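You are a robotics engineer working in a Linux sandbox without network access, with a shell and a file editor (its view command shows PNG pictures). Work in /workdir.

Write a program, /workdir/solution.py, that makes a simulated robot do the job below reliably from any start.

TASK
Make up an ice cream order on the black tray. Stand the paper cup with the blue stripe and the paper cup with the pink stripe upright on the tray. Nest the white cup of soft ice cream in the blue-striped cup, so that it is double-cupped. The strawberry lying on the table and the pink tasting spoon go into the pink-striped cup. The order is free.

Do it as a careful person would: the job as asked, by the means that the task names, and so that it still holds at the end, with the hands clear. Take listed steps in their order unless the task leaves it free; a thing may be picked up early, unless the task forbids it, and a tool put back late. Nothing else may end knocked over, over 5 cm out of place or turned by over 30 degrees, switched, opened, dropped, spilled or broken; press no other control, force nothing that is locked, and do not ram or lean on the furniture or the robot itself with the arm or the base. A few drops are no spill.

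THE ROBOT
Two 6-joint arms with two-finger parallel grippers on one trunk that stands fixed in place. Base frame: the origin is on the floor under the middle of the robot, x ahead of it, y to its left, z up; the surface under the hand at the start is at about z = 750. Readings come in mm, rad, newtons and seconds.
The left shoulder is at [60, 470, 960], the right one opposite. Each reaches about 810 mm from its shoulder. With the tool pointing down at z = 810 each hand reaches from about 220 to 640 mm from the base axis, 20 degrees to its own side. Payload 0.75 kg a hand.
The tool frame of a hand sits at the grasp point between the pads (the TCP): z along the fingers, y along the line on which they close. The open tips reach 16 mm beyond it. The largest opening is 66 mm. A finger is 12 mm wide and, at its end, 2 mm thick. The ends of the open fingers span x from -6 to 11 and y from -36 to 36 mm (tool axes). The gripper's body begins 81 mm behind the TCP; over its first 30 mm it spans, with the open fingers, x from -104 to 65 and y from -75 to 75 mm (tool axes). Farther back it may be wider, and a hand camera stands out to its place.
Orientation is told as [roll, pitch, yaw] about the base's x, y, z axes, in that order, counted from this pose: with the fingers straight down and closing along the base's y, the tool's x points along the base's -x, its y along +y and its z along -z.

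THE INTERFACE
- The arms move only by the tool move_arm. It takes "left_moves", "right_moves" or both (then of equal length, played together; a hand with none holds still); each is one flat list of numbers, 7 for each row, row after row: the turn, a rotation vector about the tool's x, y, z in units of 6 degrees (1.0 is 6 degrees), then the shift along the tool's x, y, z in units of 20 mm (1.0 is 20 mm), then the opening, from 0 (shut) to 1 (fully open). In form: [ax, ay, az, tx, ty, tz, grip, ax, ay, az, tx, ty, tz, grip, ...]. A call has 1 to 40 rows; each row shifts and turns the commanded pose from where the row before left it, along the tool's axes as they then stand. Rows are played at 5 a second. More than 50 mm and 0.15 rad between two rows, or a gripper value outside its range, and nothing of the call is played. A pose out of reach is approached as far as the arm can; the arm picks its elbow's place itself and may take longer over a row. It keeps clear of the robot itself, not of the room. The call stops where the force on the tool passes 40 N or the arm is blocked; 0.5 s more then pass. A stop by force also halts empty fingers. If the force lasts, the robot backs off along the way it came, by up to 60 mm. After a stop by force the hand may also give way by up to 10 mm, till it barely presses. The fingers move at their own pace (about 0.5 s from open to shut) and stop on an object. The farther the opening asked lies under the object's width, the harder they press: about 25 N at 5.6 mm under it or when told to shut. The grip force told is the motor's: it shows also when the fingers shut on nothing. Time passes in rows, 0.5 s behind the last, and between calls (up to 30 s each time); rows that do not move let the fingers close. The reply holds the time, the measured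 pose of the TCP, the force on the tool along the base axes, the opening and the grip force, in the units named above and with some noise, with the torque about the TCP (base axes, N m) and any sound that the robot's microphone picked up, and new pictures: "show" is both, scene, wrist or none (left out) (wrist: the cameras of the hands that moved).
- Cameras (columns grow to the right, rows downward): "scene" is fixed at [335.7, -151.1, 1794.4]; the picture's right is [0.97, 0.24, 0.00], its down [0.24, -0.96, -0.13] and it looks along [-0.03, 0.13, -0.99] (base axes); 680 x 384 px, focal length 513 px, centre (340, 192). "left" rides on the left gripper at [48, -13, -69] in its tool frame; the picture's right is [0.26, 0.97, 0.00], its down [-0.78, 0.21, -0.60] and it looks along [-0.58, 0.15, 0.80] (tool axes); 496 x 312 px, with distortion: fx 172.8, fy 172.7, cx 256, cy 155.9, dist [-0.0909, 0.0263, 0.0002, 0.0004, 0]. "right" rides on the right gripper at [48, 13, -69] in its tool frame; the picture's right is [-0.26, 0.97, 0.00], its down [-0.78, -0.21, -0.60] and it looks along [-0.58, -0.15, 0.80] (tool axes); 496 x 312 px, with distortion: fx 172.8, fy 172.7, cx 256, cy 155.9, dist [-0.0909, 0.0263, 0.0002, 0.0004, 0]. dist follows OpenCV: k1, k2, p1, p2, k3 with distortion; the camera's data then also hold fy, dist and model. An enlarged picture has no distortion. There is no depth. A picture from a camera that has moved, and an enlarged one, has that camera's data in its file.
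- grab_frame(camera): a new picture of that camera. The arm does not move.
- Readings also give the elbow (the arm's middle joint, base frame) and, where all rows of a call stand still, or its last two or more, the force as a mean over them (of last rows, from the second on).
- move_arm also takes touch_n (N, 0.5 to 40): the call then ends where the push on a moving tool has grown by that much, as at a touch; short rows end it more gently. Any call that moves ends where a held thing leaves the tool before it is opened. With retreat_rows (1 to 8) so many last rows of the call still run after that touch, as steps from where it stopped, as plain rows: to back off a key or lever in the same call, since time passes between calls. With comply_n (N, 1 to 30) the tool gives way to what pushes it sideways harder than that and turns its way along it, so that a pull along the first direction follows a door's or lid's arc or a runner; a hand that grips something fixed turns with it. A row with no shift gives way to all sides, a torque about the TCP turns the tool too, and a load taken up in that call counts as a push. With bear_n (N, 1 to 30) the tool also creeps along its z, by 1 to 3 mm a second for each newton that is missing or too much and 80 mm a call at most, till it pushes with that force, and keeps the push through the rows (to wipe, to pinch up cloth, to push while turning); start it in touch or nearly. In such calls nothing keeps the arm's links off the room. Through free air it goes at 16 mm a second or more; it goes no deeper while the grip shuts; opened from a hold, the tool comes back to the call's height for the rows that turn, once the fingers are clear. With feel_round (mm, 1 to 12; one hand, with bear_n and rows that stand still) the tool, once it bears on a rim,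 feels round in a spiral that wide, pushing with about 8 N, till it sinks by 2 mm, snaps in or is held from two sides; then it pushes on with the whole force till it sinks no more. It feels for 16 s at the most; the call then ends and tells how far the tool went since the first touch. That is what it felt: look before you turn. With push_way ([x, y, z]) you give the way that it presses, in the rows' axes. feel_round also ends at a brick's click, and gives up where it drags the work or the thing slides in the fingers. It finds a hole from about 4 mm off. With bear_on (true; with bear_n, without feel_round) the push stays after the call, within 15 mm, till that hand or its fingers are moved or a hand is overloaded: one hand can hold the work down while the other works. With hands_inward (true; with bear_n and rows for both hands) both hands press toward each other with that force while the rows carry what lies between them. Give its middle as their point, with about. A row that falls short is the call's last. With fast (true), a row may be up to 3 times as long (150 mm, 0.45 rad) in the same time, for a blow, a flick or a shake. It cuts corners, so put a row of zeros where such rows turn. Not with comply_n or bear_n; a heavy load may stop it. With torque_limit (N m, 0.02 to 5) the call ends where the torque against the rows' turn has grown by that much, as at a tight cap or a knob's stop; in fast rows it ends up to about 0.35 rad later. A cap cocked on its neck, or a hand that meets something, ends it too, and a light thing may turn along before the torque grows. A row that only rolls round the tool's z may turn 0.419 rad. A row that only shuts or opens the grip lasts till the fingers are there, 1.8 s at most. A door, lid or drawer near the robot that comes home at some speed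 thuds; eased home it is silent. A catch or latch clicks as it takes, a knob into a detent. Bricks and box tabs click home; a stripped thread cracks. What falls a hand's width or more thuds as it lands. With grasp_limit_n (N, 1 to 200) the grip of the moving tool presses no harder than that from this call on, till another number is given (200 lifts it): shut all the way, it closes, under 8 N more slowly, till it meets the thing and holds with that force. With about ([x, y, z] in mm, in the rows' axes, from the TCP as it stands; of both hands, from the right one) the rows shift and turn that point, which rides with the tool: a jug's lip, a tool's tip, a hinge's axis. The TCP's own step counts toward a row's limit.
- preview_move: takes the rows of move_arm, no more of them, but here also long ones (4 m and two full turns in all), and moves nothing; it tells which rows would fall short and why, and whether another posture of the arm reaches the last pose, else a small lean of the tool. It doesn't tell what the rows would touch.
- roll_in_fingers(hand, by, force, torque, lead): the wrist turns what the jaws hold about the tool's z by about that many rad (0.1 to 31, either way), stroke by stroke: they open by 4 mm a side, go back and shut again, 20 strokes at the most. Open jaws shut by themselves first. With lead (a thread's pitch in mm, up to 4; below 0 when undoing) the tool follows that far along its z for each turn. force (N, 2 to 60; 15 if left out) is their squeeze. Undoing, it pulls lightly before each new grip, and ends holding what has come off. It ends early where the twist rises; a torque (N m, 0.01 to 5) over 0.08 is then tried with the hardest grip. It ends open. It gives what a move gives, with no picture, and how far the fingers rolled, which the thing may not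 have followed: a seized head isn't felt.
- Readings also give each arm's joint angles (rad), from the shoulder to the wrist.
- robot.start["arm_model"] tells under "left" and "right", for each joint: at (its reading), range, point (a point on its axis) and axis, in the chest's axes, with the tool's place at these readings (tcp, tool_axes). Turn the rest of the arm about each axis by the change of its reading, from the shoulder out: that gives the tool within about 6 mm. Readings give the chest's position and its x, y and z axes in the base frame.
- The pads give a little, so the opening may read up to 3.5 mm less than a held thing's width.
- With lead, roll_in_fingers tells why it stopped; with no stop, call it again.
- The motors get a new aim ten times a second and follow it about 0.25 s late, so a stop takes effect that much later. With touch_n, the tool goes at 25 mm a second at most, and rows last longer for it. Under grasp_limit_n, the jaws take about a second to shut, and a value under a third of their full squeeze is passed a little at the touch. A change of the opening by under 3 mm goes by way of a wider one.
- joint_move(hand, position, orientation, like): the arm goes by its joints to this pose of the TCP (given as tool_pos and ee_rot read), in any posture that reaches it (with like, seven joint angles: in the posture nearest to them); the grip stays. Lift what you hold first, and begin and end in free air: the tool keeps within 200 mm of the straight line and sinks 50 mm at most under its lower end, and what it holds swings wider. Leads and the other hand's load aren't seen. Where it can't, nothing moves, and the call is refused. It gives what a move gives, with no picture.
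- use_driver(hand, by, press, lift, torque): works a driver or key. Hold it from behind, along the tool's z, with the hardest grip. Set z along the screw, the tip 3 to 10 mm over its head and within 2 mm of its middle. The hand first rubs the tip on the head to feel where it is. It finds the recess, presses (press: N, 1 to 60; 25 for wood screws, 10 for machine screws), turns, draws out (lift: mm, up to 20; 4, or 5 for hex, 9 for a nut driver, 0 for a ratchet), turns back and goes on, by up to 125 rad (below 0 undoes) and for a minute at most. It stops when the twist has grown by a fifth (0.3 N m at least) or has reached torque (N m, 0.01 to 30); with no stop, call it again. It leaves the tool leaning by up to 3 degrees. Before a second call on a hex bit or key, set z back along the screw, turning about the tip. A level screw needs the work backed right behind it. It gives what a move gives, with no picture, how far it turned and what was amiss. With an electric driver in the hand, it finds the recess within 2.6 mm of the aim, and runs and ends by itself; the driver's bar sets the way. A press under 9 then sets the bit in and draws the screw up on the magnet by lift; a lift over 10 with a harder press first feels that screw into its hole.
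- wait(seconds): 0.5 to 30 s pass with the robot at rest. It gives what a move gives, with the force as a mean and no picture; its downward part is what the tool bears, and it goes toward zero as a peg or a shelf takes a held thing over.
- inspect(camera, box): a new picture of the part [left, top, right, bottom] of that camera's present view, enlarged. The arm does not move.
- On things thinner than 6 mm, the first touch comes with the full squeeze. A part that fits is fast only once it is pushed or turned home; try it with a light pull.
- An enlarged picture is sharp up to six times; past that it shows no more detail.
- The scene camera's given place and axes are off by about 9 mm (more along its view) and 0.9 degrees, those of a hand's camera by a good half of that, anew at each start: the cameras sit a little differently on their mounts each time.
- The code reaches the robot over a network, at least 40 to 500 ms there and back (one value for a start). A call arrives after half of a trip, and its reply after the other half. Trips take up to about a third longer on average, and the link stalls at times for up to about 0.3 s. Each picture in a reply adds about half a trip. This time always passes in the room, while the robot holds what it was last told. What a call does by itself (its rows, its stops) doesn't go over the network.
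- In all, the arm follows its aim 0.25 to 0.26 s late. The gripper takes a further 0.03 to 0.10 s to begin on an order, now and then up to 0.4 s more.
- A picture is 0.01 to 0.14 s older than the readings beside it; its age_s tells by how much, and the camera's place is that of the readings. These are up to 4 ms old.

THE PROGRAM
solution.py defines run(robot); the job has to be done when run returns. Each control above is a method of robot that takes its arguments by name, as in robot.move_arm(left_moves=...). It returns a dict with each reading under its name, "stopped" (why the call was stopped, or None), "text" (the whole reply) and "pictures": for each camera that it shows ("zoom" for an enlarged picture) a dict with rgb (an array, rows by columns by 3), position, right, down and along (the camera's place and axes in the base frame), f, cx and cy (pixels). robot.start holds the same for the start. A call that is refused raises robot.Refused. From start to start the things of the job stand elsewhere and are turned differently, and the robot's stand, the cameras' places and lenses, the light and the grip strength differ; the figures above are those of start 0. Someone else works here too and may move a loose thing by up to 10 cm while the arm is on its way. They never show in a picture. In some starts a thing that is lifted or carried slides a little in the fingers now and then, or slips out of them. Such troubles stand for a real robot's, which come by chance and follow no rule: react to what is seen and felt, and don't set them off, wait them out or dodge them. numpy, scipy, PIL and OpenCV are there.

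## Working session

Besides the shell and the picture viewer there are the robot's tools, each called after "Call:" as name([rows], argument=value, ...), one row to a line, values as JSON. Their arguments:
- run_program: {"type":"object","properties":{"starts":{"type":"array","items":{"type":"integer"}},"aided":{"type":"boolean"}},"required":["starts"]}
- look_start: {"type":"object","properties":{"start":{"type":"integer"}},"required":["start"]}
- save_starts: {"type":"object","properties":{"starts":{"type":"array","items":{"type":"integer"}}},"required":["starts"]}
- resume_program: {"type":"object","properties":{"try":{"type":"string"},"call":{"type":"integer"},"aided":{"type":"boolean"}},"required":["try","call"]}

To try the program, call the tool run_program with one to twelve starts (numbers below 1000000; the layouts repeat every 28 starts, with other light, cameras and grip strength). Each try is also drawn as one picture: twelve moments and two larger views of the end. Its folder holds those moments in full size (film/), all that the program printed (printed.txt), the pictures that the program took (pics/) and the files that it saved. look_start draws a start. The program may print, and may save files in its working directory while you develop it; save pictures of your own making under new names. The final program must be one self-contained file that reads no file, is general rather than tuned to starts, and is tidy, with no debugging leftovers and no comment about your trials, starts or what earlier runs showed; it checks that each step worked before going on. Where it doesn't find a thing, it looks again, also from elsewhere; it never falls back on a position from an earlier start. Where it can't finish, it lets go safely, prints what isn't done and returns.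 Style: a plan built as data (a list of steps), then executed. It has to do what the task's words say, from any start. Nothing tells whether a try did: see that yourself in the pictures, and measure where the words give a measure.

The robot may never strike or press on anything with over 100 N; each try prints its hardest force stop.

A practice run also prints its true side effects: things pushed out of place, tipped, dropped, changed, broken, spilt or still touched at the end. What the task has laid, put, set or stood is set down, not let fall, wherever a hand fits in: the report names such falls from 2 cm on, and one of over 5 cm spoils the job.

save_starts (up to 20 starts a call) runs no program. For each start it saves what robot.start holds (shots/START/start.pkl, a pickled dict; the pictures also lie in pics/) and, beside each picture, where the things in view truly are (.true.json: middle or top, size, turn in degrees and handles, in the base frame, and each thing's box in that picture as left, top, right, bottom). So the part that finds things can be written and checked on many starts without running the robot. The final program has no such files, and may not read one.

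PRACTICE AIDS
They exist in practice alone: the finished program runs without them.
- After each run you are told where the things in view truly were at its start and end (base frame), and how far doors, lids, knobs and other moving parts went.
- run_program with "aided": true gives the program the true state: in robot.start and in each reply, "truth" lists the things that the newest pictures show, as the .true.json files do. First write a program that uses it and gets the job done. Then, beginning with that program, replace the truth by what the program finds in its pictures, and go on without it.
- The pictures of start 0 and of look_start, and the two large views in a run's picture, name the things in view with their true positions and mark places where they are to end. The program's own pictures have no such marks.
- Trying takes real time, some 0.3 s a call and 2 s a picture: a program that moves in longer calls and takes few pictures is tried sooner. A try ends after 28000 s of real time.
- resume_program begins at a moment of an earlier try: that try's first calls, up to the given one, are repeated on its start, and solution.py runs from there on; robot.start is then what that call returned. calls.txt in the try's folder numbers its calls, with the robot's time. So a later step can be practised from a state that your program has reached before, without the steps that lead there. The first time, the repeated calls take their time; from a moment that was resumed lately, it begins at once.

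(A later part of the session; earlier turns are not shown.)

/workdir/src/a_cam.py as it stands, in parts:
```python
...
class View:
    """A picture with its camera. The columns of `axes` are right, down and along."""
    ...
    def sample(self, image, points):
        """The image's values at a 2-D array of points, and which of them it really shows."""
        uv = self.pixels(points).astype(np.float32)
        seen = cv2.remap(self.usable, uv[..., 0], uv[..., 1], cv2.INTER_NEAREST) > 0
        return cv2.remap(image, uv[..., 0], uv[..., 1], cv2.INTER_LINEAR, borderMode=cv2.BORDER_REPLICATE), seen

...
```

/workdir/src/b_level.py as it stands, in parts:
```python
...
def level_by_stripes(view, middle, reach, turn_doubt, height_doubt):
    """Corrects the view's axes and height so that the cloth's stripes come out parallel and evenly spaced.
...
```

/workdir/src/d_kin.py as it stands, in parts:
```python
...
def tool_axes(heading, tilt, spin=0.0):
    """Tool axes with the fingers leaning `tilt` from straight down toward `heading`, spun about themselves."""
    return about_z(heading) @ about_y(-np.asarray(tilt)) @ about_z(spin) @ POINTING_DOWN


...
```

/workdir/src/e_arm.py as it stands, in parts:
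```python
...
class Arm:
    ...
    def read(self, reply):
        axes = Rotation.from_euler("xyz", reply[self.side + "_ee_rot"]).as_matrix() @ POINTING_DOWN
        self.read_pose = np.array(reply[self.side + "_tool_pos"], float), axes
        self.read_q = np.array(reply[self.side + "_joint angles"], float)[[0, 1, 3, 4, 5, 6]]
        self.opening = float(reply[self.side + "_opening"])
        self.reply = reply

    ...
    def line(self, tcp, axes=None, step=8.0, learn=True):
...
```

```bash
cd /workdir && ls && ls src runs && cat src/a_cam.py src/b_level.py src/c_mount.py
```

```text
ex1.py
ex2.py
ex3.py
fing.py
fing2.py
lib0.py
logged.py
mont.py
pics
reg.py
runs
shots
solution.py
src
start0
t.py
w
runs:
003_start0
004_start0
004_start1
005_start5

src:
a_cam.py
b_level.py
c_mount.py
d_kin.py
e_arm.py
import numpy as np
import cv2
from scipy import ndimage
from scipy.optimize import least_squares
from scipy.spatial.transform import Rotation

TABLE = 750.0


def turn(rotvec):
    return Rotation.from_rotvec(rotvec).as_matrix()


class View:
    """A picture with its camera. The columns of `axes` are right, down and along."""

    def __init__(self, picture):
        self.rgb = np.ascontiguousarray(picture["rgb"], np.uint8)
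        self.place = np.array(picture["position"], float)
        u, _, vt = np.linalg.svd(np.column_stack([picture[k] for k in ("right", "down", "along")]))
        self.axes = u @ vt
        self.matrix = np.array([[picture["f"], 0, picture["cx"] - 0.5],
                                [0, picture.get("fy", picture["f"]), picture["cy"] - 0.5], [0, 0, 1.0]])
        self.dist = np.array(picture.get("dist", np.zeros(5)), float)
        self.usable = np.ones(self.rgb.shape[:2], np.uint8)

    def pixels_of_local(self, local):
        depth = np.maximum(local[..., 2], 1e-3)
        x, y = np.clip(local[..., 0] / depth, -3, 3), np.clip(local[..., 1] / depth, -3, 3)
        k1, k2, p1, p2, k3 = self.dist
        r = x * x + y * y
        s = 1 + r * (k1 + r * (k2 + r * k3))
        x, y = x * s + 2 * p1 * x * y + p2 * (r + 2 * x * x), y * s + p1 * (r + 2 * y * y) + 2 * p2 * x * y
        return np.stack([x * self.matrix[0, 0] + self.matrix[0, 2], y * self.matrix[1, 1] + self.matrix[1, 2]], -1)

    def pixels(self, points):
        return self.pixels_of_local((np.asarray(points, float) - self.place) @ self.axes)

    def local_rays(self, pixels):
        flat = cv2.undistortPointsIter(np.asarray(pixels, float).reshape(-1, 1, 2), self.matrix, self.dist, None, None,
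                                       (cv2.TERM_CRITERIA_COUNT, 30, 0)).reshape(-1, 2)
        return np.column_stack([flat, np.ones(len(flat))])

    def on_plane(self, pixels, z):
        rays = self.local_rays(pixels) @ self.axes.T
        return self.place + rays * ((z - self.place[2]) / np.minimum(rays[:, 2], -1e-3))[:, None]

    def sample(self, image, points):
        """The image's values at a 2-D array of points, and which of them it really shows."""
        uv = self.pixels(points).astype(np.float32)
        seen = cv2.remap(self.usable, uv[..., 0], uv[..., 1], cv2.INTER_NEAREST) > 0
        return cv2.remap(image, uv[..., 0], uv[..., 1], cv2.INTER_LINEAR, borderMode=cv2.BORDER_REPLICATE), seen

    def grain(self, points):
        """Millimetres of a level surface that one pixel spans at these points, the longer way."""
        offset = points - self.place
        distance = np.linalg.norm(offset, axis=-1)
        along = np.maximum(offset @ self.axes[:, 2], 1e-3)
        return along / self.matrix[0, 0] * distance / np.maximum(-offset[..., 2], 1e-3)


def level_grid(low, high, z, step=1.0):
    x, y = np.meshgrid(np.arange(low[0], high[0], step), np.arange(low[1], high[1], step))
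    return np.stack([x, y, np.full_like(x, z)], -1)
STRIPE_PITCH = 40.5


def brightness(view):
    return np.log(view.rgb.astype(np.float32).mean(2) + 15)


def stripe_marks(view, middle, reach):
    """Pixels on the middle lines of the cloth's dark stripes, which run roughly along y."""
    grid = level_grid(middle - reach, middle + reach, TABLE)
    image, seen = view.sample(brightness(view), grid)
    seen = cv2.erode((seen & (view.grain(grid) < 5)).astype(np.uint8), np.ones((9, 27), np.uint8)) > 0
    image = cv2.blur(cv2.morphologyEx(image, cv2.MORPH_OPEN, np.ones((9, 1), np.uint8)), (1, 7))
    wide_only = cv2.morphologyEx(image, cv2.MORPH_CLOSE, np.ones((1, 5), np.uint8))
    flank = cv2.blur(image, (5, 1))
    left, right = np.roll(flank, 10, 1), np.roll(flank, -10, 1)
    depth = np.minimum(left, right) - wide_only
    ridge = cv2.GaussianBlur(image, (0, 0), 6, sigmaY=0.1) - cv2.GaussianBlur(image, (0, 0), 3, sigmaY=0.1)
    before, after = np.roll(ridge, 1, 1), np.roll(ridge, -1, 1)
    found = seen & (ridge > before) & (ridge >= after) & (depth > 0.12) & (np.abs(left - right) < depth)
    found &= ridge > 0.7 * cv2.dilate(ridge * seen, np.ones((1, 51), np.uint8))
    rows, cols = np.nonzero(found)
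    spacing = np.clip(3 * view.grain(grid[rows, cols]), 3, 12).astype(int)
    rows, cols = rows[rows % spacing == 0], cols[rows % spacing == 0]
    a, b, c = before[rows, cols], ridge[rows, cols], after[rows, cols]
    points = grid[rows, cols]
    points[:, 0] += 0.5 * (a - c) / (a - 2 * b + c)
    return view.pixels(points)


def level_by_stripes(view, middle, reach, turn_doubt, height_doubt):
    """Corrects the view's axes and height so that the cloth's stripes come out parallel and evenly spaced.
    Returns the stripes' x offset, or None (and changes nothing) where too few stripes are seen."""
    marks = stripe_marks(view, middle, reach)
    if len(marks) < 60:
        return None
    rays, next_u, next_v = (view.local_rays(marks + d) @ view.axes.T for d in ((0, 0), (1, 0), (0, 1)))
    height = view.place[2] - TABLE

    def across(rays, rotations, rises):
        turned = rays @ np.swapaxes(rotations, -1, -2)
        return view.place[0] + turned[..., 0] * (height + rises) / np.maximum(-turned[..., 2], 0.02)

    def wrap(x):
        return (x + STRIPE_PITCH / 2) % STRIPE_PITCH - STRIPE_PITCH / 2

    here = across(rays, np.eye(3), 0)
    per_pixel = np.hypot(across(next_u, np.eye(3), 0) - here, across(next_v, np.eye(3), 0) - here)
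    near = np.argsort(per_pixel)[:int(0.6 * len(marks))]
    near = near[::max(1, len(near) // 250)]
    steps = np.linspace(-2, 2, 9)
    guesses = np.stack(np.meshgrid(steps, steps, steps, steps[::2]), -1).reshape(-1, 4)
    doubt = np.array([turn_doubt] * 3 + [height_doubt])
    scaled = guesses * doubt
    waves = np.exp(2j * np.pi / STRIPE_PITCH * across(rays[near], turn(scaled[:, :3]), scaled[:, 3:])).mean(1)

    def misfit(x, chosen):
        off = wrap(across(rays[chosen], turn(x[:3] * turn_doubt), x[3] * height_doubt) - x[4])
        return np.concatenate([off / (0.5 * per_pixel[chosen] + 0.2), 2 * x[:4]])

    best = None
    for k in np.argsort(0.004 * (guesses ** 2).sum(1) - np.abs(waves))[:3]:
        x = np.append(guesses[k], np.angle(waves[k]) * STRIPE_PITCH / (2 * np.pi))
        for chosen, width in ((near, 5), (slice(None), 3), (slice(None), 1)):
            fit = least_squares(misfit, x, args=(chosen,), loss="cauchy", f_scale=width, max_nfev=25,
                                bounds=([-3.5] * 4 + [-np.inf], [3.5] * 4 + [np.inf]))
            x = fit.x
        if best is None or fit.cost < best.cost:
            best = fit
    good = np.abs(best.fun[:-4]) < 2
    spread = np.sqrt(np.diag(np.linalg.inv(best.jac.T @ best.jac))[:4]) * doubt
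    view.quality = (good.sum(), len(good), np.degrees(spread[:3]).round(2), spread[3].round(2))
    if good.sum() < 50 or good.mean() < 0.5 or np.abs(best.x[:4]).max() > 3.4:
        return None
    view.axes = turn(best.x[:3] * turn_doubt) @ view.axes
    view.place = view.place + [0, 0, best.x[3] * height_doubt]
    return wrap(best.x[4])
# One finger's outline as the hand camera sees it (tool axes; y counts outward from the jaw's opening).
FINGER_OUTLINE = np.array([[-18.5, 4.5, -31.5], [-2.2, 0.2, 16.4], [7.5, 0.6, 16.4], [12.8, 12.1, -9.5]])


def read_at(image, pixels):
    return ndimage.map_coordinates(image, [pixels[..., 1], pixels[..., 0]], order=1, mode="nearest")


def fit_mount(view, image, place, axes, opening):
    """The hand camera's true place and axes in the tool frame, from the outline of the open fingers in
    `image`. `place` and `axes` are the nominal ones."""
    points, tangents, signs = [], [], []
    for sign in (-1, 1):
        corners = (FINGER_OUTLINE + [0, opening / 2, 0]) * [1, sign, 1]
        for a, b, count, skip in zip(corners, corners[1:], (16, 4, 12), (0.06, 0.25, 0.06)):
            points += list(a + np.linspace(skip, 1 - skip, count)[:, None] * (b - a))
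            tangents += [(b - a) / np.linalg.norm(b - a)] * count
            signs += [[sign]] * count
    points, tangents, signs = np.array(points), np.array(tangents), np.array(signs)

    def outline(place, axes):
        at = view.pixels_of_local((points - place) @ axes)
        way = view.pixels_of_local((points + 0.1 * tangents - place) @ axes) - at
        return at, way[..., ::-1] * [1, -1] * signs / np.linalg.norm(way, axis=-1, keepdims=True)

    image = cv2.GaussianBlur(np.minimum(image, 110).astype(np.float32), (0, 0), 0.7)
    soft = np.log(cv2.GaussianBlur(image, (0, 0), 1.5) + 1)
    sideways = np.arange(-10, 10.1)
    shifts = np.stack(np.meshgrid(sideways, sideways, np.arange(-24, 28, 2)), -1).reshape(-1, 3) @ axes.T
    at, outward = outline(place + shifts[:, None], axes)
    contrast = np.clip(read_at(soft, at + 3 * outward) - read_at(soft, at - 3 * outward), -0.5, 0.5)
    x = np.append(shifts[contrast.mean(1).argmax()], np.zeros(3))
    for width in (7, 5, 3):
        at, outward = outline(place + x[:3], turn(x[3:] / 150) @ axes)
        steps = np.arange(-width, width + 0.01, 0.25)
        slope = ndimage.gaussian_filter1d(read_at(image, at[:, None] + steps[:, None] * outward[:, None]), 2, order=1)
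        peak = slope.argmax(1)
        clear = (peak > 0) & (peak < len(steps) - 1) & (slope.max(1) > 0.7)
        edge = at + steps[peak][:, None] * outward

        def misfit(x):
            off = ((outline(place + x[:3], turn(x[3:] / 150) @ axes)[0] - edge) * outward).sum(1)
            return np.append(off[clear] / 0.6, x[3:])

        fit = least_squares(misfit, x, loss="soft_l1")
        x = fit.x
    return place + x[:3], turn(x[3:] / 150) @ axes, (np.abs(fit.fun[:-3]) < 1.5).sum() / len(points)
```

```bash
cd /workdir && cat src/d_kin.py src/e_arm.py ex3.py logged.py mont.py
```

```text
SIGN = {"left": -1.0, "right": 1.0}
SHOULDER = {"left": np.array([60.0, 470, 960]), "right": np.array([60.0, -470, 960])}
UPPER_ARM, UPPER_ARM_BEND, FOREARM, HAND = 305.9, 0.1974, 300.0, 200.0
POINTING_DOWN = np.diag([-1.0, 1, -1])


def about_z(angle):
    return turn(np.multiply.outer(angle, [0, 0, 1.0]))


def about_y(angle):
    return turn(np.multiply.outer(angle, [0, 1.0, 0]))


def tool_axes(heading, tilt, spin=0.0):
    """Tool axes with the fingers leaning `tilt` from straight down toward `heading`, spun about themselves."""
    return about_z(heading) @ about_y(-np.asarray(tilt)) @ about_z(spin) @ POINTING_DOWN


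def forward(side, q):
    """TCP and tool axes for joint angles (..., 6)."""
    q, s = np.asarray(q, float), SIGN[side]
    base = about_z(s * q[..., 0])
    forearm = base @ about_y(q[..., 1] + q[..., 2])
    axes = forearm @ about_z(s * q[..., 3]) @ about_y(q[..., 4]) @ about_z(s * q[..., 5])
    upper = base @ about_y(q[..., 1] + UPPER_ARM_BEND)
    return SHOULDER[side] + UPPER_ARM * upper[..., 2] + FOREARM * forearm[..., 2] + HAND * axes[..., 2], axes


def inverse(side, tcp, axes):
    """Joint angles for tool poses (elbow up, wrist bent forward); NaN where out of reach."""
    s = SIGN[side]
    wrist = tcp - HAND * axes[..., 2] - SHOULDER[side]
    span = np.linalg.norm(wrist, axis=-1)
    near = np.clip(span, 20, UPPER_ARM + FOREARM - 0.01)
    heading = np.arctan2(wrist[..., 1], wrist[..., 0])
    line = np.arccos(wrist[..., 2] / span)
    upper = line - np.arccos((UPPER_ARM ** 2 + near ** 2 - FOREARM ** 2) / (2 * UPPER_ARM * near))
    fore = line + np.arccos((FOREARM ** 2 + near ** 2 - UPPER_ARM ** 2) / (2 * FOREARM * near))
    m = np.swapaxes(about_z(heading) @ about_y(fore), -1, -2) @ axes
    q = np.stack([s * heading, upper - UPPER_ARM_BEND, fore - upper + UPPER_ARM_BEND,
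                  s * np.arctan2(m[..., 1, 2], m[..., 0, 2]), np.arccos(np.clip(m[..., 2, 2], -1, 1)),
                  s * np.arctan2(m[..., 2, 1], -m[..., 2, 0])], -1)
    return np.where((span == near)[..., None], q, np.nan)
class Trouble(Exception):
    """A step did not go as planned."""


def angle_between(a, b):
    return Rotation.from_matrix(np.swapaxes(a, -1, -2) @ b).magnitude()


class Arm:
    """One arm. Poses given to it and told by it are true ones: the joints' hidden offsets are learnt from
    the hand camera, and their friction from how far each joint trails its command."""

    def __init__(self, robot, side):
        self.robot, self.side = robot, side
        self.read(robot.start)
        self.command = self.read_pose
        self.grip = 1.0
        self.offsets, self.shift = np.zeros(6), np.zeros(3)
        self.sightings = []
        self.lead = np.array([[-3, -25, -9, -8, -11, -5], [2, 9, 11, 8, 4, 5]]) / 1000.0
        self.push = np.zeros(6)
        view = View(robot.start["pictures"][side])
        tcp, axes = self.read_pose
        self.nominal_mount = self.mount = (view.place - tcp) @ axes, axes.T @ view.axes
        self.open_fingers = view.rgb.mean(2)

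    def read(self, reply):
        axes = Rotation.from_euler("xyz", reply[self.side + "_ee_rot"]).as_matrix() @ POINTING_DOWN
        self.read_pose = np.array(reply[self.side + "_tool_pos"], float), axes
        self.read_q = np.array(reply[self.side + "_joint angles"], float)[[0, 1, 3, 4, 5, 6]]
        self.opening = float(reply[self.side + "_opening"])
        self.reply = reply

    @property
    def q(self):
        return self.read_q + self.offsets

    @property
    def pose(self):
        tcp, axes = forward(self.side, self.q)
        return tcp + self.read_pose[0] - forward(self.side, self.read_q)[0] + self.shift, axes

    def joints(self, tcp, axes):
        return inverse(self.side, tcp - self.shift, axes)

    def play(self, commands, **options):
        """Sends the arm through commanded poses, in as many rows and calls as that takes."""
        rows = []
        for tcp, axes in commands:
            start, start_axes = self.command
            spin = Rotation.from_matrix(start_axes.T @ axes).as_rotvec()
            count = int(max(np.linalg.norm(tcp - start) / 48, np.linalg.norm(spin) / 0.145)) + 1
            for k in range(count):
                shift = (tcp - start) @ start_axes @ turn(spin * k / count) / count
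                rows.append([*np.degrees(spin / count) / 6, *shift / 20, self.grip])
            self.command = tcp, axes
        for k in range(0, len(rows), 40):
            self.read(self.robot.move_arm(**{self.side + "_moves": np.ravel(rows[k:k + 40]).tolist()}, **options))
            if self.reply["stopped"] or "out of reach" in self.reply["text"]:
                self.command, self.push = self.read_pose, np.zeros(6)
                raise Trouble(f"the {self.side} arm stopped short: {self.reply['stopped'] or 'out of reach'}")

    def follow(self, path, learn=True):
        """Plays a path of true joint angles, one row each, leading every joint by its friction."""
        commands, before, travel = [], self.q, np.zeros(6)
        for q in path:
            step, before = q - before, q
            travel = np.where(step * travel < 0, step, travel + step)
            share = np.clip((np.abs(travel) - 0.001) / 0.004, 0, 1)
            self.push += share * (np.where(travel > 0, self.lead[1], self.lead[0]) - self.push)
            commands.append(forward(self.side, q - self.offsets + self.push))
        start = self.read_q
        self.play(commands)
        if learn:
            trailing = path[-1] - self.offsets + self.push - self.read_q
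            for j in np.nonzero((np.abs(travel) > 0.01) & (np.abs(self.read_q - start) > 0.008))[0]:
                way = int(travel[j] > 0)
                self.lead[way, j] += 0.5 * np.clip(trailing[j] - self.lead[way, j], -0.01, 0.01)

    def line(self, tcp, axes=None, step=8.0, learn=True):
        start, start_axes = self.pose
        axes = start_axes if axes is None else axes
        spin = Rotation.from_matrix(axes @ start_axes.T).as_rotvec()
        count = int(max(np.linalg.norm(tcp - start) / step, np.linalg.norm(spin) / 0.1)) + 1
        share = np.arange(1, count + 1)[:, None] / count
        path = self.joints(start + share * (tcp - start), turn(share * spin) @ start_axes)
        if np.isnan(path).any():
            raise Trouble(f"the {self.side} arm can't reach {np.round(tcp)}")
        self.follow(path, learn)

    def settle(self, tcp, axes, tolerance=1.0, tries=6):
        """Nudges the joints until the TCP is on the spot. Returns the distance left."""
        goal = self.joints(tcp, axes)
        for _ in range(tries):
            if np.linalg.norm(tcp - self.pose[0]) < tolerance:
                break
            miss = goal - self.q
            held = inverse(self.side, *self.command) - self.read_q
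            breakaway = 0.7 * np.where(miss > 0, self.lead[1], self.lead[0])
            held = np.where(miss > 0, np.maximum(held, breakaway), np.minimum(held, breakaway)) * (np.abs(miss) > 0.0015) \
                + held * (np.abs(miss) <= 0.0015)
            self.push = np.clip(held, -0.06, 0.06)
            self.play([forward(self.side, goal - self.offsets + self.push)])
        return np.linalg.norm(tcp - self.pose[0])

    def fingers(self, opening, force=None, rows=3):
        self.grip = float(np.clip(opening / 66.0, 0, 1))
        self.play([self.command] * rows, **({"grasp_limit_n": force} if force else {}))

    def look(self, stripe_offset):
        """A picture from the hand camera with its true pose; it also improves the joints' offsets."""
        self.play([self.command], show="wrist")
        view = View(self.reply["pictures"][self.side])
        if self.opening > 65 and len(self.sightings) < 2:
            self.open_fingers = np.maximum(self.open_fingers, view.rgb.mean(2))
            place, axes, share = fit_mount(view, self.open_fingers, *self.nominal_mount, 66.0)
            self.mount = place, axes
            print(self.side, "mount", place, share)
        tcp, axes = self.pose
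        view.place, view.axes = tcp + axes @ self.mount[0], axes @ self.mount[1]
        doubt = (0.02, 3) if len(self.sightings) > 1 else (0.05, 7)
        seen = level_by_stripes(view, view.place[:2], 400, *doubt)
        if seen is not None:
            view.place[0] += (stripe_offset - seen + STRIPE_PITCH / 2) % STRIPE_PITCH - STRIPE_PITCH / 2
            self.sightings.append((self.read_q, view.place, view.axes))
            self.calibrate()
            view.place = self.pose[0] + view.axes @ self.mount[1].T @ self.mount[0]
            print(self.side, "look: corr", self.pose[0] - tcp, np.degrees(angle_between(axes, self.pose[1])).round(2), "offs", np.degrees(self.offsets), self.shift, view.quality[:2])
        else:
            print(self.side, "look: no stripes", getattr(view, "quality", None))
        return view

    def calibrate(self):
        q, places, cameras = (np.array(column) for column in zip(*self.sightings))
        axes = cameras @ self.mount[1].T
        tcps = places - axes @ self.mount[0]
        weights = np.append(np.ones(len(q) - 1), 3)[:, None]

        def misfit(x):
            tcp, model = forward(self.side, q + x[:6])
            off = np.column_stack([(tcp - tcps)[:, ::2] + x[6:], Rotation.from_matrix(
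                model @ np.swapaxes(axes, 1, 2)).as_rotvec() / 0.005])
            return np.concatenate([(off * weights).ravel(), x / [0.008, 0.01, 0.01, 0.05, 0.05, 0.05, 5, 2]])

        x = least_squares(misfit, np.append(self.offsets, self.shift[::2]), loss="soft_l1", f_scale=2, x_scale="jac").x
        self.offsets = x[:6]
        self.shift[::2] += (tcps[-1] - self.pose[0])[::2]
def run(robot):
    A=Arm(robot,'right'); B=Arm(robot,'left'); rad=np.radians
    sv=View(robot.start['pictures']['scene']); ph=level_by_stripes(sv,np.array([500.,0]),np.array([350,600]),0.015,10)
    pic0=View(robot.start['pictures']['scene'])
    def zoom(P,mm):
        u,v=sv.pixels(P); d=(P-sv.place)@sv.axes[:,2]; k=mm*sv.matrix[0,0]/d
        k=min(k,1); u=np.clip(u,340*k,680-340*k); v=np.clip(v,192*k,384-192*k)
        return robot.inspect(camera='scene',box=[int(u-340*k),int(v-192*k),int(u+340*k),int(v+192*k)])
    def go(a,p,R,step=25,tol=1.0,tries=6):
        p=np.array(p,float); n=len(robot.log); a.line(p,R,step); e=a.pose[0]-p; a.settle(p,R,tol,tries)
        print(a.side,'to',p,'first',e,'then',a.pose[0]-p,'calls',len(robot.log)-n,'F',a.reply[a.side+'_contact_force'],'lead',(a.lead*1000).round().astype(int).tolist())
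    go(B,[300,500,1050],tool_axes(0,0),30,9)
    R=tool_axes(rad(40),0); go(A,[380,-250,950],R,30,3); A.look(ph)
    for d in ([0,0,-30],[0,0,-5],[0,0,5],[0,0,30],[5,0,0],[-5,0,0],[0,5,0],[0,-5,0],[30,0,0],[0,0,-3],[-30,0,0]):
        go(A,A.pose[0]+d,R,8)
    A.look(ph)
    # finger silhouettes
    R=tool_axes(rad(90),rad(88)); go(A,[420,-100,1000],R,30,2); zoom(A.pose[0]-40*R[:,2],0.4); print('sil',A.pose)
    R=tool_axes(rad(90),rad(88),rad(-90))
    if abs(A.joints(A.pose[0],R)[5]-A.q[5])>2: R=tool_axes(rad(90),rad(88),rad(90))
    go(A,[420,-100,1000],R,30,2); A.fingers(0); zoom(A.pose[0]-40*R[:,2],0.4); print('sil',A.pose); A.fingers(66)
    w=np.array(truth(robot.start,'small white ice cream cup')['centre']); w[2]=0
    h=rad(80); t=rad(55); R=tool_axes(h,t); f=np.array([np.cos(h),np.sin(h),0])
    def tip(s,d): return w+s*f+[0,0,821-d]-R@[2.5,0,16]
    go(A,tip(-60,-120),R,25,3)
    go(A,tip(-60,-30),R,20,2); A.look(ph)
    go(A,tip(-50,40),R,10); A.look(ph); zoom(w+[0,0,820],0.4)
import pickle, time
np.set_printoptions(precision=1, suppress=True, linewidth=200)
class Logged:
    def __init__(s,r):
        s._r=r; s.start=r.start; s.Refused=r.Refused; s.log=[('start',{},r.start)]
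    def __getattr__(s,n):
        f=getattr(s._r,n)
        def g(**k):
            rep=f(**k); s.log.append((n,k,rep)); return rep
        return g
    def save(s): pickle.dump(s.log,open('log.pkl','wb'))
def truth(rep,name):
    c=[t for t in rep['truth'] if t['name']==name]
    if name=='tasting spoon': c.sort(key=lambda t:t['centre'][0])
    return c[0] if c else None
_run=run
def run(robot):
    robot=Logged(robot); t=time.time()
    try: _run(robot)
    finally: robot.save(); print('wall',time.time()-t)
import sys, numpy as np, cv2
def mont(ims, cols, out, sc=1.0, labels=None):
    ims=[cv2.resize(i,None,fx=sc,fy=sc,interpolation=cv2.INTER_AREA if sc<1 else cv2.INTER_CUBIC) if sc!=1 else i.copy() for i in ims]
    h=max(i.shape[0] for i in ims); w=max(i.shape[1] for i in ims)
    rows=(len(ims)+cols-1)//cols
    M=np.zeros((rows*h,cols*w,3),np.uint8)
    for k,i in enumerate(ims):
        if labels: cv2.putText(i,str(labels[k]),(4,16),cv2.FONT_HERSHEY_SIMPLEX,0.5,(0,255,255),1,cv2.LINE_AA)
        M[k//cols*h:k//cols*h+i.shape[0],k%cols*w:k%cols*w+i.shape[1]]=i
    cv2.imwrite(out,M)
if __name__=='__main__':
    out=sys.argv[1]; cols=int(sys.argv[2]); sc=float(sys.argv[3]); fs=sys.argv[4:]
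    mont([cv2.imread(f) for f in fs],cols,out,sc,[f.split('/')[-1][:-4] for f in fs])
```

```bash
cd /workdir && head -c 7000 runs/005_start5/printed.txt; ls runs/005_start5/pics; cat shots/5/pics/000_scene.true.json | head -c 5000
```

```text
left to [ 300.  500. 1050.] first [-3.9 -2.8 -0.2] then [-3.9 -2.8 -0.2] calls 1 F [13.4, 2.2, 3.7] lead [[-3, -20, -9, -8, -11, -4], [2, 9, 11, 8, 5, 5]]
right to [ 380. -250.  950.] first [-1.4 -0.3 -0.9] then [-1.4 -0.3 -0.9] calls 1 F [3.1, 1.4, 6.5] lead [[-2, -25, -9, -8, -6, -3], [2, 9, 6, 8, 4, 5]]
right mount [ 46.4  10.9 -75.1] 0.984375
right look: corr [10.4 -2.8  0.8] 2.44 offs [-0.2 -0.  -0.3 -0.9 -0.1  2.3] [ 6.4  0.  -0.5] (np.int64(584), 624)
right to [ 389.7 -254.   918.9] first [-0.4  1.9  1.4] then [-0.9 -0.2 -0.1] calls 5 F [-10.3, -8.2, -2.3] lead [[-2, -25, -9, -8, -6, 2], [2, 9, 7, 8, 4, 5]]
right to [ 388.9 -254.2  913.8] first [-0.8  2.2  0.8] then [-0.2 -0.3 -0.4] calls 5 F [-1.1, -1.1, -6.5] lead [[-2, -25, -9, -8, -4, 2], [2, 9, 8, 8, 4, 5]]
right to [ 388.7 -254.4  918.4] first [ 0.6  0.5 -0.3] then [ 0.6  0.5 -0.3] calls 1 F [-2.5, -0.6, -9.0] lead [[-2, -25, -9, -8, -4, 2], [2, 9, 8, 8, 6, 5]]
right to [ 389.3 -254.   948.1] first [ 0.5 -0.1  0.6] then [ 0.5 -0.1  0.6] calls 1 F [-2.9, -0.6, -9.4] lead [[-2, -25, -9, -8, -4, 2], [2, 9, 8, 8, 7, 5]]
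right to [ 394.7 -254.   948.8] first [ 0.4 -1.7  0.9] then [0.4 0.2 0.1] calls 4 F [14.7, 8.9, 1.5] lead [[-2, -25, -9, -8, -4, 2], [2, 9, 8, 8, 7, 5]]
right to [ 390.1 -253.8  948.9] first [ 2.1 -1.1  1.9] then [ 0.7 -0.3  0.4] calls 5 F [9.2, 7.4, 1.4] lead [[-2, -26, -9, -8, -4, 2], [2, 9, 11, 8, 7, 5]]
right to [ 390.8 -249.   949.3] first [ 0.5 -0.5  0.7] then [0.  0.3 0.3] calls 2 F [12.6, 8.8, 2.4] lead [[-2, -26, -7, -8, -4, 2], [3, 9, 11, 8, 7, 7]]
right to [ 390.9 -253.7  949.6] first [-0.3 -0.4  0.4] then [-0.3 -0.4  0.4] calls 1 F [14.6, 10.2, 1.5] lead [[-1, -25, -7, -8, -4, 4], [3, 9, 10, 8, 7, 7]]
right to [ 420.5 -254.1  950. ] first [-1.7  0.1 -0.2] then [0.2 0.1 0.4] calls 2 F [-14.3, -8.1, -6.0] lead [[-1, -25, -9, -8, -4, 5], [3, 10, 10, 8, 8, 7]]
right to [ 420.7 -254.   947.4] first [ 0.  -1.  -0.4] then [ 0.9 -0.3 -0.2] calls 3 F [-1.9, -1.5, -8.8] lead [[-1, -25, -9, -8, -4, 5], [3, 10, 10, 8, 8, 7]]
right to [ 391.6 -254.3  947.2] first [-0.  -0.9  0.6] then [-0.9  0.   0.2] calls 4 F [-13.6, -7.2, -2.7] lead [[-1, -25, -9, -8, -4, 5], [4, 10, 10, 8, 8, 8]]
right mount [ 46.4  11.2 -74.9] 0.984375
right look: corr [-0.   0.1  0.1] 0.14 offs [-0.2  0.  -0.3 -0.8 -0.1  2.2] [ 6.8  0.  -0.3] (np.int64(586), 621)
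right to [ 420. -100. 1000.] first [-0.1  1.   2.1] then [-1.3  0.  -0.8] calls 3 F [10.0, 5.0, -4.6] lead [[-1, -25, -8, -8, -4, 0], [3, 11, 10, 4, 8, 8]]
sil (array([ 418.7, -100. ,  999.2]), array([[-0., -1., -0.],
       [-0., -0.,  1.],
       [-1.,  0., -0.]]))
right to [ 420. -100. 1000.] first [ 0.6 -0.4  0. ] then [ 0.6 -0.4  0. ] calls 1 F [7.0, 2.8, -5.9] lead [[-1, -25, -8, -8, -4, 0], [3, 11, 10, 4, 8, 5]]
sil (array([ 420.4, -100.5,  999.9]), array([[-1.,  0.,  0.],
       [ 0.,  0.,  1.],
       [ 0.,  1., -0.]]))
right to [ 338.6 -367.6  952.2] first [-2.1  2.8  1. ] then [-2.7 -0.  -1. ] calls 2 F [-0.2, -0.2, -6.9] lead [[-2, -25, -8, -13, -7, 5], [3, 11, 7, 4, 8, 5]]
right to [ 338.6 -367.6  862.2] first [-0.1  4.   0.4] then [-0.3 -0.1  0.6] calls 3 F [-2.4, 1.1, -8.0] lead [[-2, -25, -8, -13, -11, 9], [3, 6, 6, -1, 8, 5]]
right look: no stripes (np.int64(84), 150, array([0.2, 0.1, 0.2]), np.float64(0.86))
right to [ 340.3 -357.7  792.2] first [-0.2  4.1  1.4] then [-0.3  2.   2. ] calls 7 F [-7.5, 2.3, 8.3] lead [[-2, -25, -7, -13, -15, 4], [-2, 5, 6, -5, 8, 5]]
right look: corr [-0.4  2.3  0.4] 1.02 offs [ 0.3  0.1  0.1 -0.7 -0.4  3. ] [9.6 0.  1.6] (np.int64(119), 120)
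wall 123.36048412322998
000_left.json
000_left.png
000_right.json
000_right.png
000_scene.json
000_scene.png
004_right.json
004_right.png
044_right.json
044_right.png
049_zoom.json
049_zoom.png
053_zoom.json
053_zoom.png
061_right.json
061_right.png
071_right.json
071_right.png
072_zoom.json
072_zoom.png
{"time_s": 0.0, "things": [{"name": "blue striped paper cup", "centre": [290.0, -112.0, 786.0], "size": [69.0, 67.0, 71.0], "yaw": -124.0, "tilt": 0, "foot_top_z": [750.0, 821.0], "box": [278, 178, 307, 210]}, {"name": "serving tray", "centre": [497.0, -92.0, 758.0], "size": [160.0, 250.0, 16.0], "yaw": -104.0, "tilt": 0, "foot_top_z": [750.0, 766.0], "box": [274, 226, 349, 335]}, {"name": "small white ice cream cup", "centre": [351.0, -297.0, 804.0], "size": [69.0, 69.0, 108.0], "yaw": -80.0, "tilt": 0, "foot_top_z": [750.0, 858.0], "box": [203, 212, 236, 243]}, {"name": "pink striped paper cup", "centre": [420.0, 245.0, 786.0], "size": [69.0, 67.0, 71.0], "yaw": 86.0, "tilt": 0, "foot_top_z": [750.0, 821.0], "box": [429, 206, 461, 238]}, {"name": "strawberry", "centre": [509.0, 219.0, 765.0], "size": [39.0, 34.0, 29.0], "yaw": -117.0, "tilt": 0, "foot_top_z": [750.0, 779.0], "box": [428, 255, 446, 269]}, {"name": "tasting spoon", "centre": [321.0, 75.0, 752.0], "size": [108.0, 25.0, 5.0], "yaw": -100.0, "tilt": 0, "foot_top_z": [750.0, 755.0], "box": [347, 197, 388, 206]}, {"name": "tasting spoon", "centre": [571.0, 403.0, 752.0], "size": [108.0, 25.0, 5.0], "yaw": -89.0, "tilt": 0, "foot_top_z": [750.0, 755.0], "box": [495, 272, 537, 285]}, {"name": "tasting spoon", "centre": [607.0, 395.0, 752.0], "size": [108.0, 25.0, 5.0], "yaw": -85.0, "tilt": 0, "foot_top_z": [750.0, 755.0], "box": [497, 286, 538, 302]}, {"name": "marker pen", "centre": [450.0, -320.0, 759.0], "size":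 [135.0, 20.0, 18.0], "yaw": -85.0, "tilt": 0, "foot_top_z": [750.0, 768.0], "box": [189, 264, 246, 284]}, {"name": "paper cup", "centre": [455.0, 540.0, 786.0], "size": [69.0, 67.0, 71.0], "yaw": -40.0, "tilt": 0, "foot_top_z": [750.0, 821.0], "box": [543, 203, 583, 234]}]}
```

```bash
cd /workdir && P=runs/005_start5/pics && python3 mont.py w/m1.png 2 1.0 $P/049_zoom.png $P/053_zoom.png $P/061_right.png $P/071_right.png $P/072_zoom.png $P/000_scene.png; cat $P/049_zoom.json
```

```text
{"position": [647.1, -52.4, 1721.2], "right": [0.1517, 0.9884, 0.0], "down": [0.9201, -0.1412, -0.3654], "along": [-0.3612, 0.0554, -0.9308], "f": 1834.9, "cx": 664.0, "cy": 72.0, "age_s": 0.073}
```

View /workdir/w/m1.png

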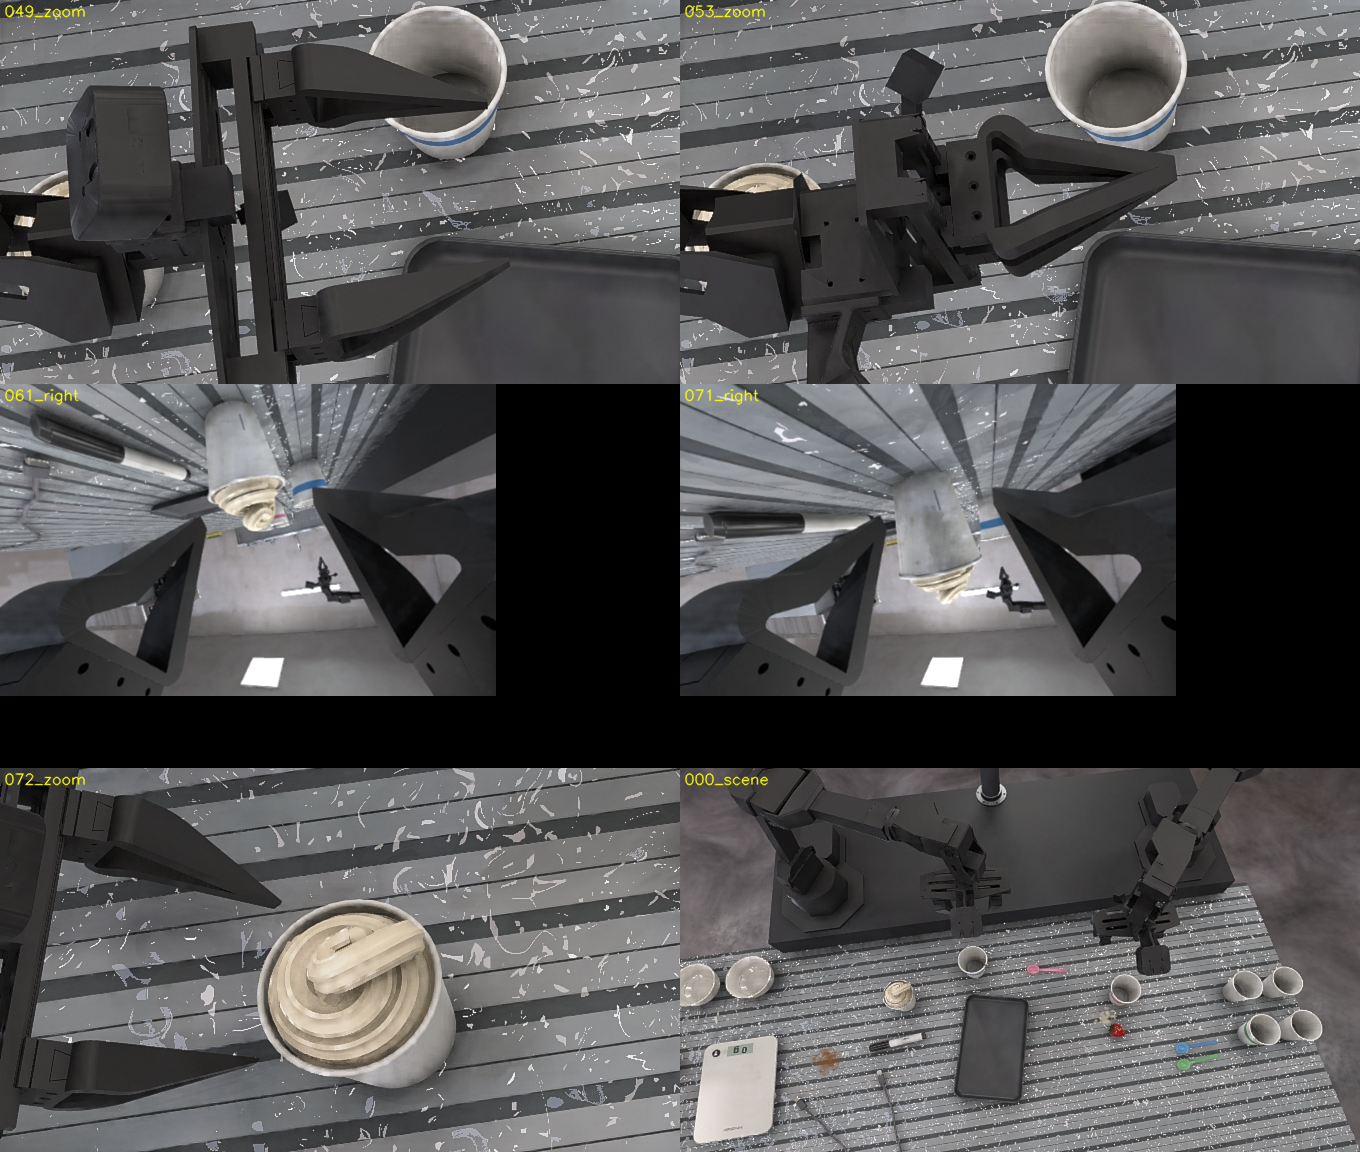

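```bash
cd /workdir && cat > t.py <<'E'
import pickle,sys
exec(open('src/a_cam.py').read());exec(open('src/b_level.py').read());exec(open('src/d_kin.py').read())
L=pickle.load(open('runs/005_start5/log.pkl','rb'))
sv0=View(L[0][2]['pictures']['scene']); sv=View(L[0][2]['pictures']['scene']); ph=level_by_stripes(sv,np.array([500.,0]),np.array([350,600]),0.015,10)
C=sv.axes@sv0.axes.T
out=[]
for i,(n,k,r) in enumerate(L):
    if n=='inspect' and i<60:
        v=View(r['pictures']['zoom']); v.axes=C@v.axes; v.place=sv.place
        if not out: tcp=np.array([418.7,-100,999.2]); R=tool_axes(np.radians(90),np.radians(88)); 
        else: tcp=np.array([420.4,-100.5,999.9]); R=np.array([[-1,0,0],[0,0,1],[0,1,0.]]); R=tool_axes(np.radians(90),np.radians(88),np.radians(-90)) if tool_axes(np.radians(90),np.radians(88),np.radians(-90))[0,0]<0 else tool_axes(np.radians(90),np.radians(88),np.radians(90))
        s=0.2
        z,a=np.meshgrid(np.arange(-160,30,s),np.arange(-80,80,s))
        P=np.stack([0*a+2.5,a,z],-1) if not out else np.stack([a,0*a,z],-1)
        im,_=v.sample(v.rgb,tcp+P@R.T)
        im=(255*(im/255.)**0.6).astype(np.uint8)[...,::-1].copy()
        for g in range(-160,30,20): cv2.line(im,(int((g+160)/s),0),(int((g+160)/s),2000),(0,255,0),1); cv2.putText(im,str(g),(int((g+160)/s),12),0,0.4,(0,255,255))
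        for g in range(-80,80,20): cv2.line(im,(0,int((g+80)/s)),(2000,int((g+80)/s)),(0,255,0),1); cv2.putText(im,str(g),(0,int((g+80)/s)),0,0.4,(0,255,255))
        out.append(im); print(R.T@(v.place-tcp))
cv2.imwrite('w/m1.png',np.hstack(out))
E
python3 t.py
```

```text
[-709.78673469 -228.4          22.84271536]
[-226.7         709.10461086   23.36684042]
```

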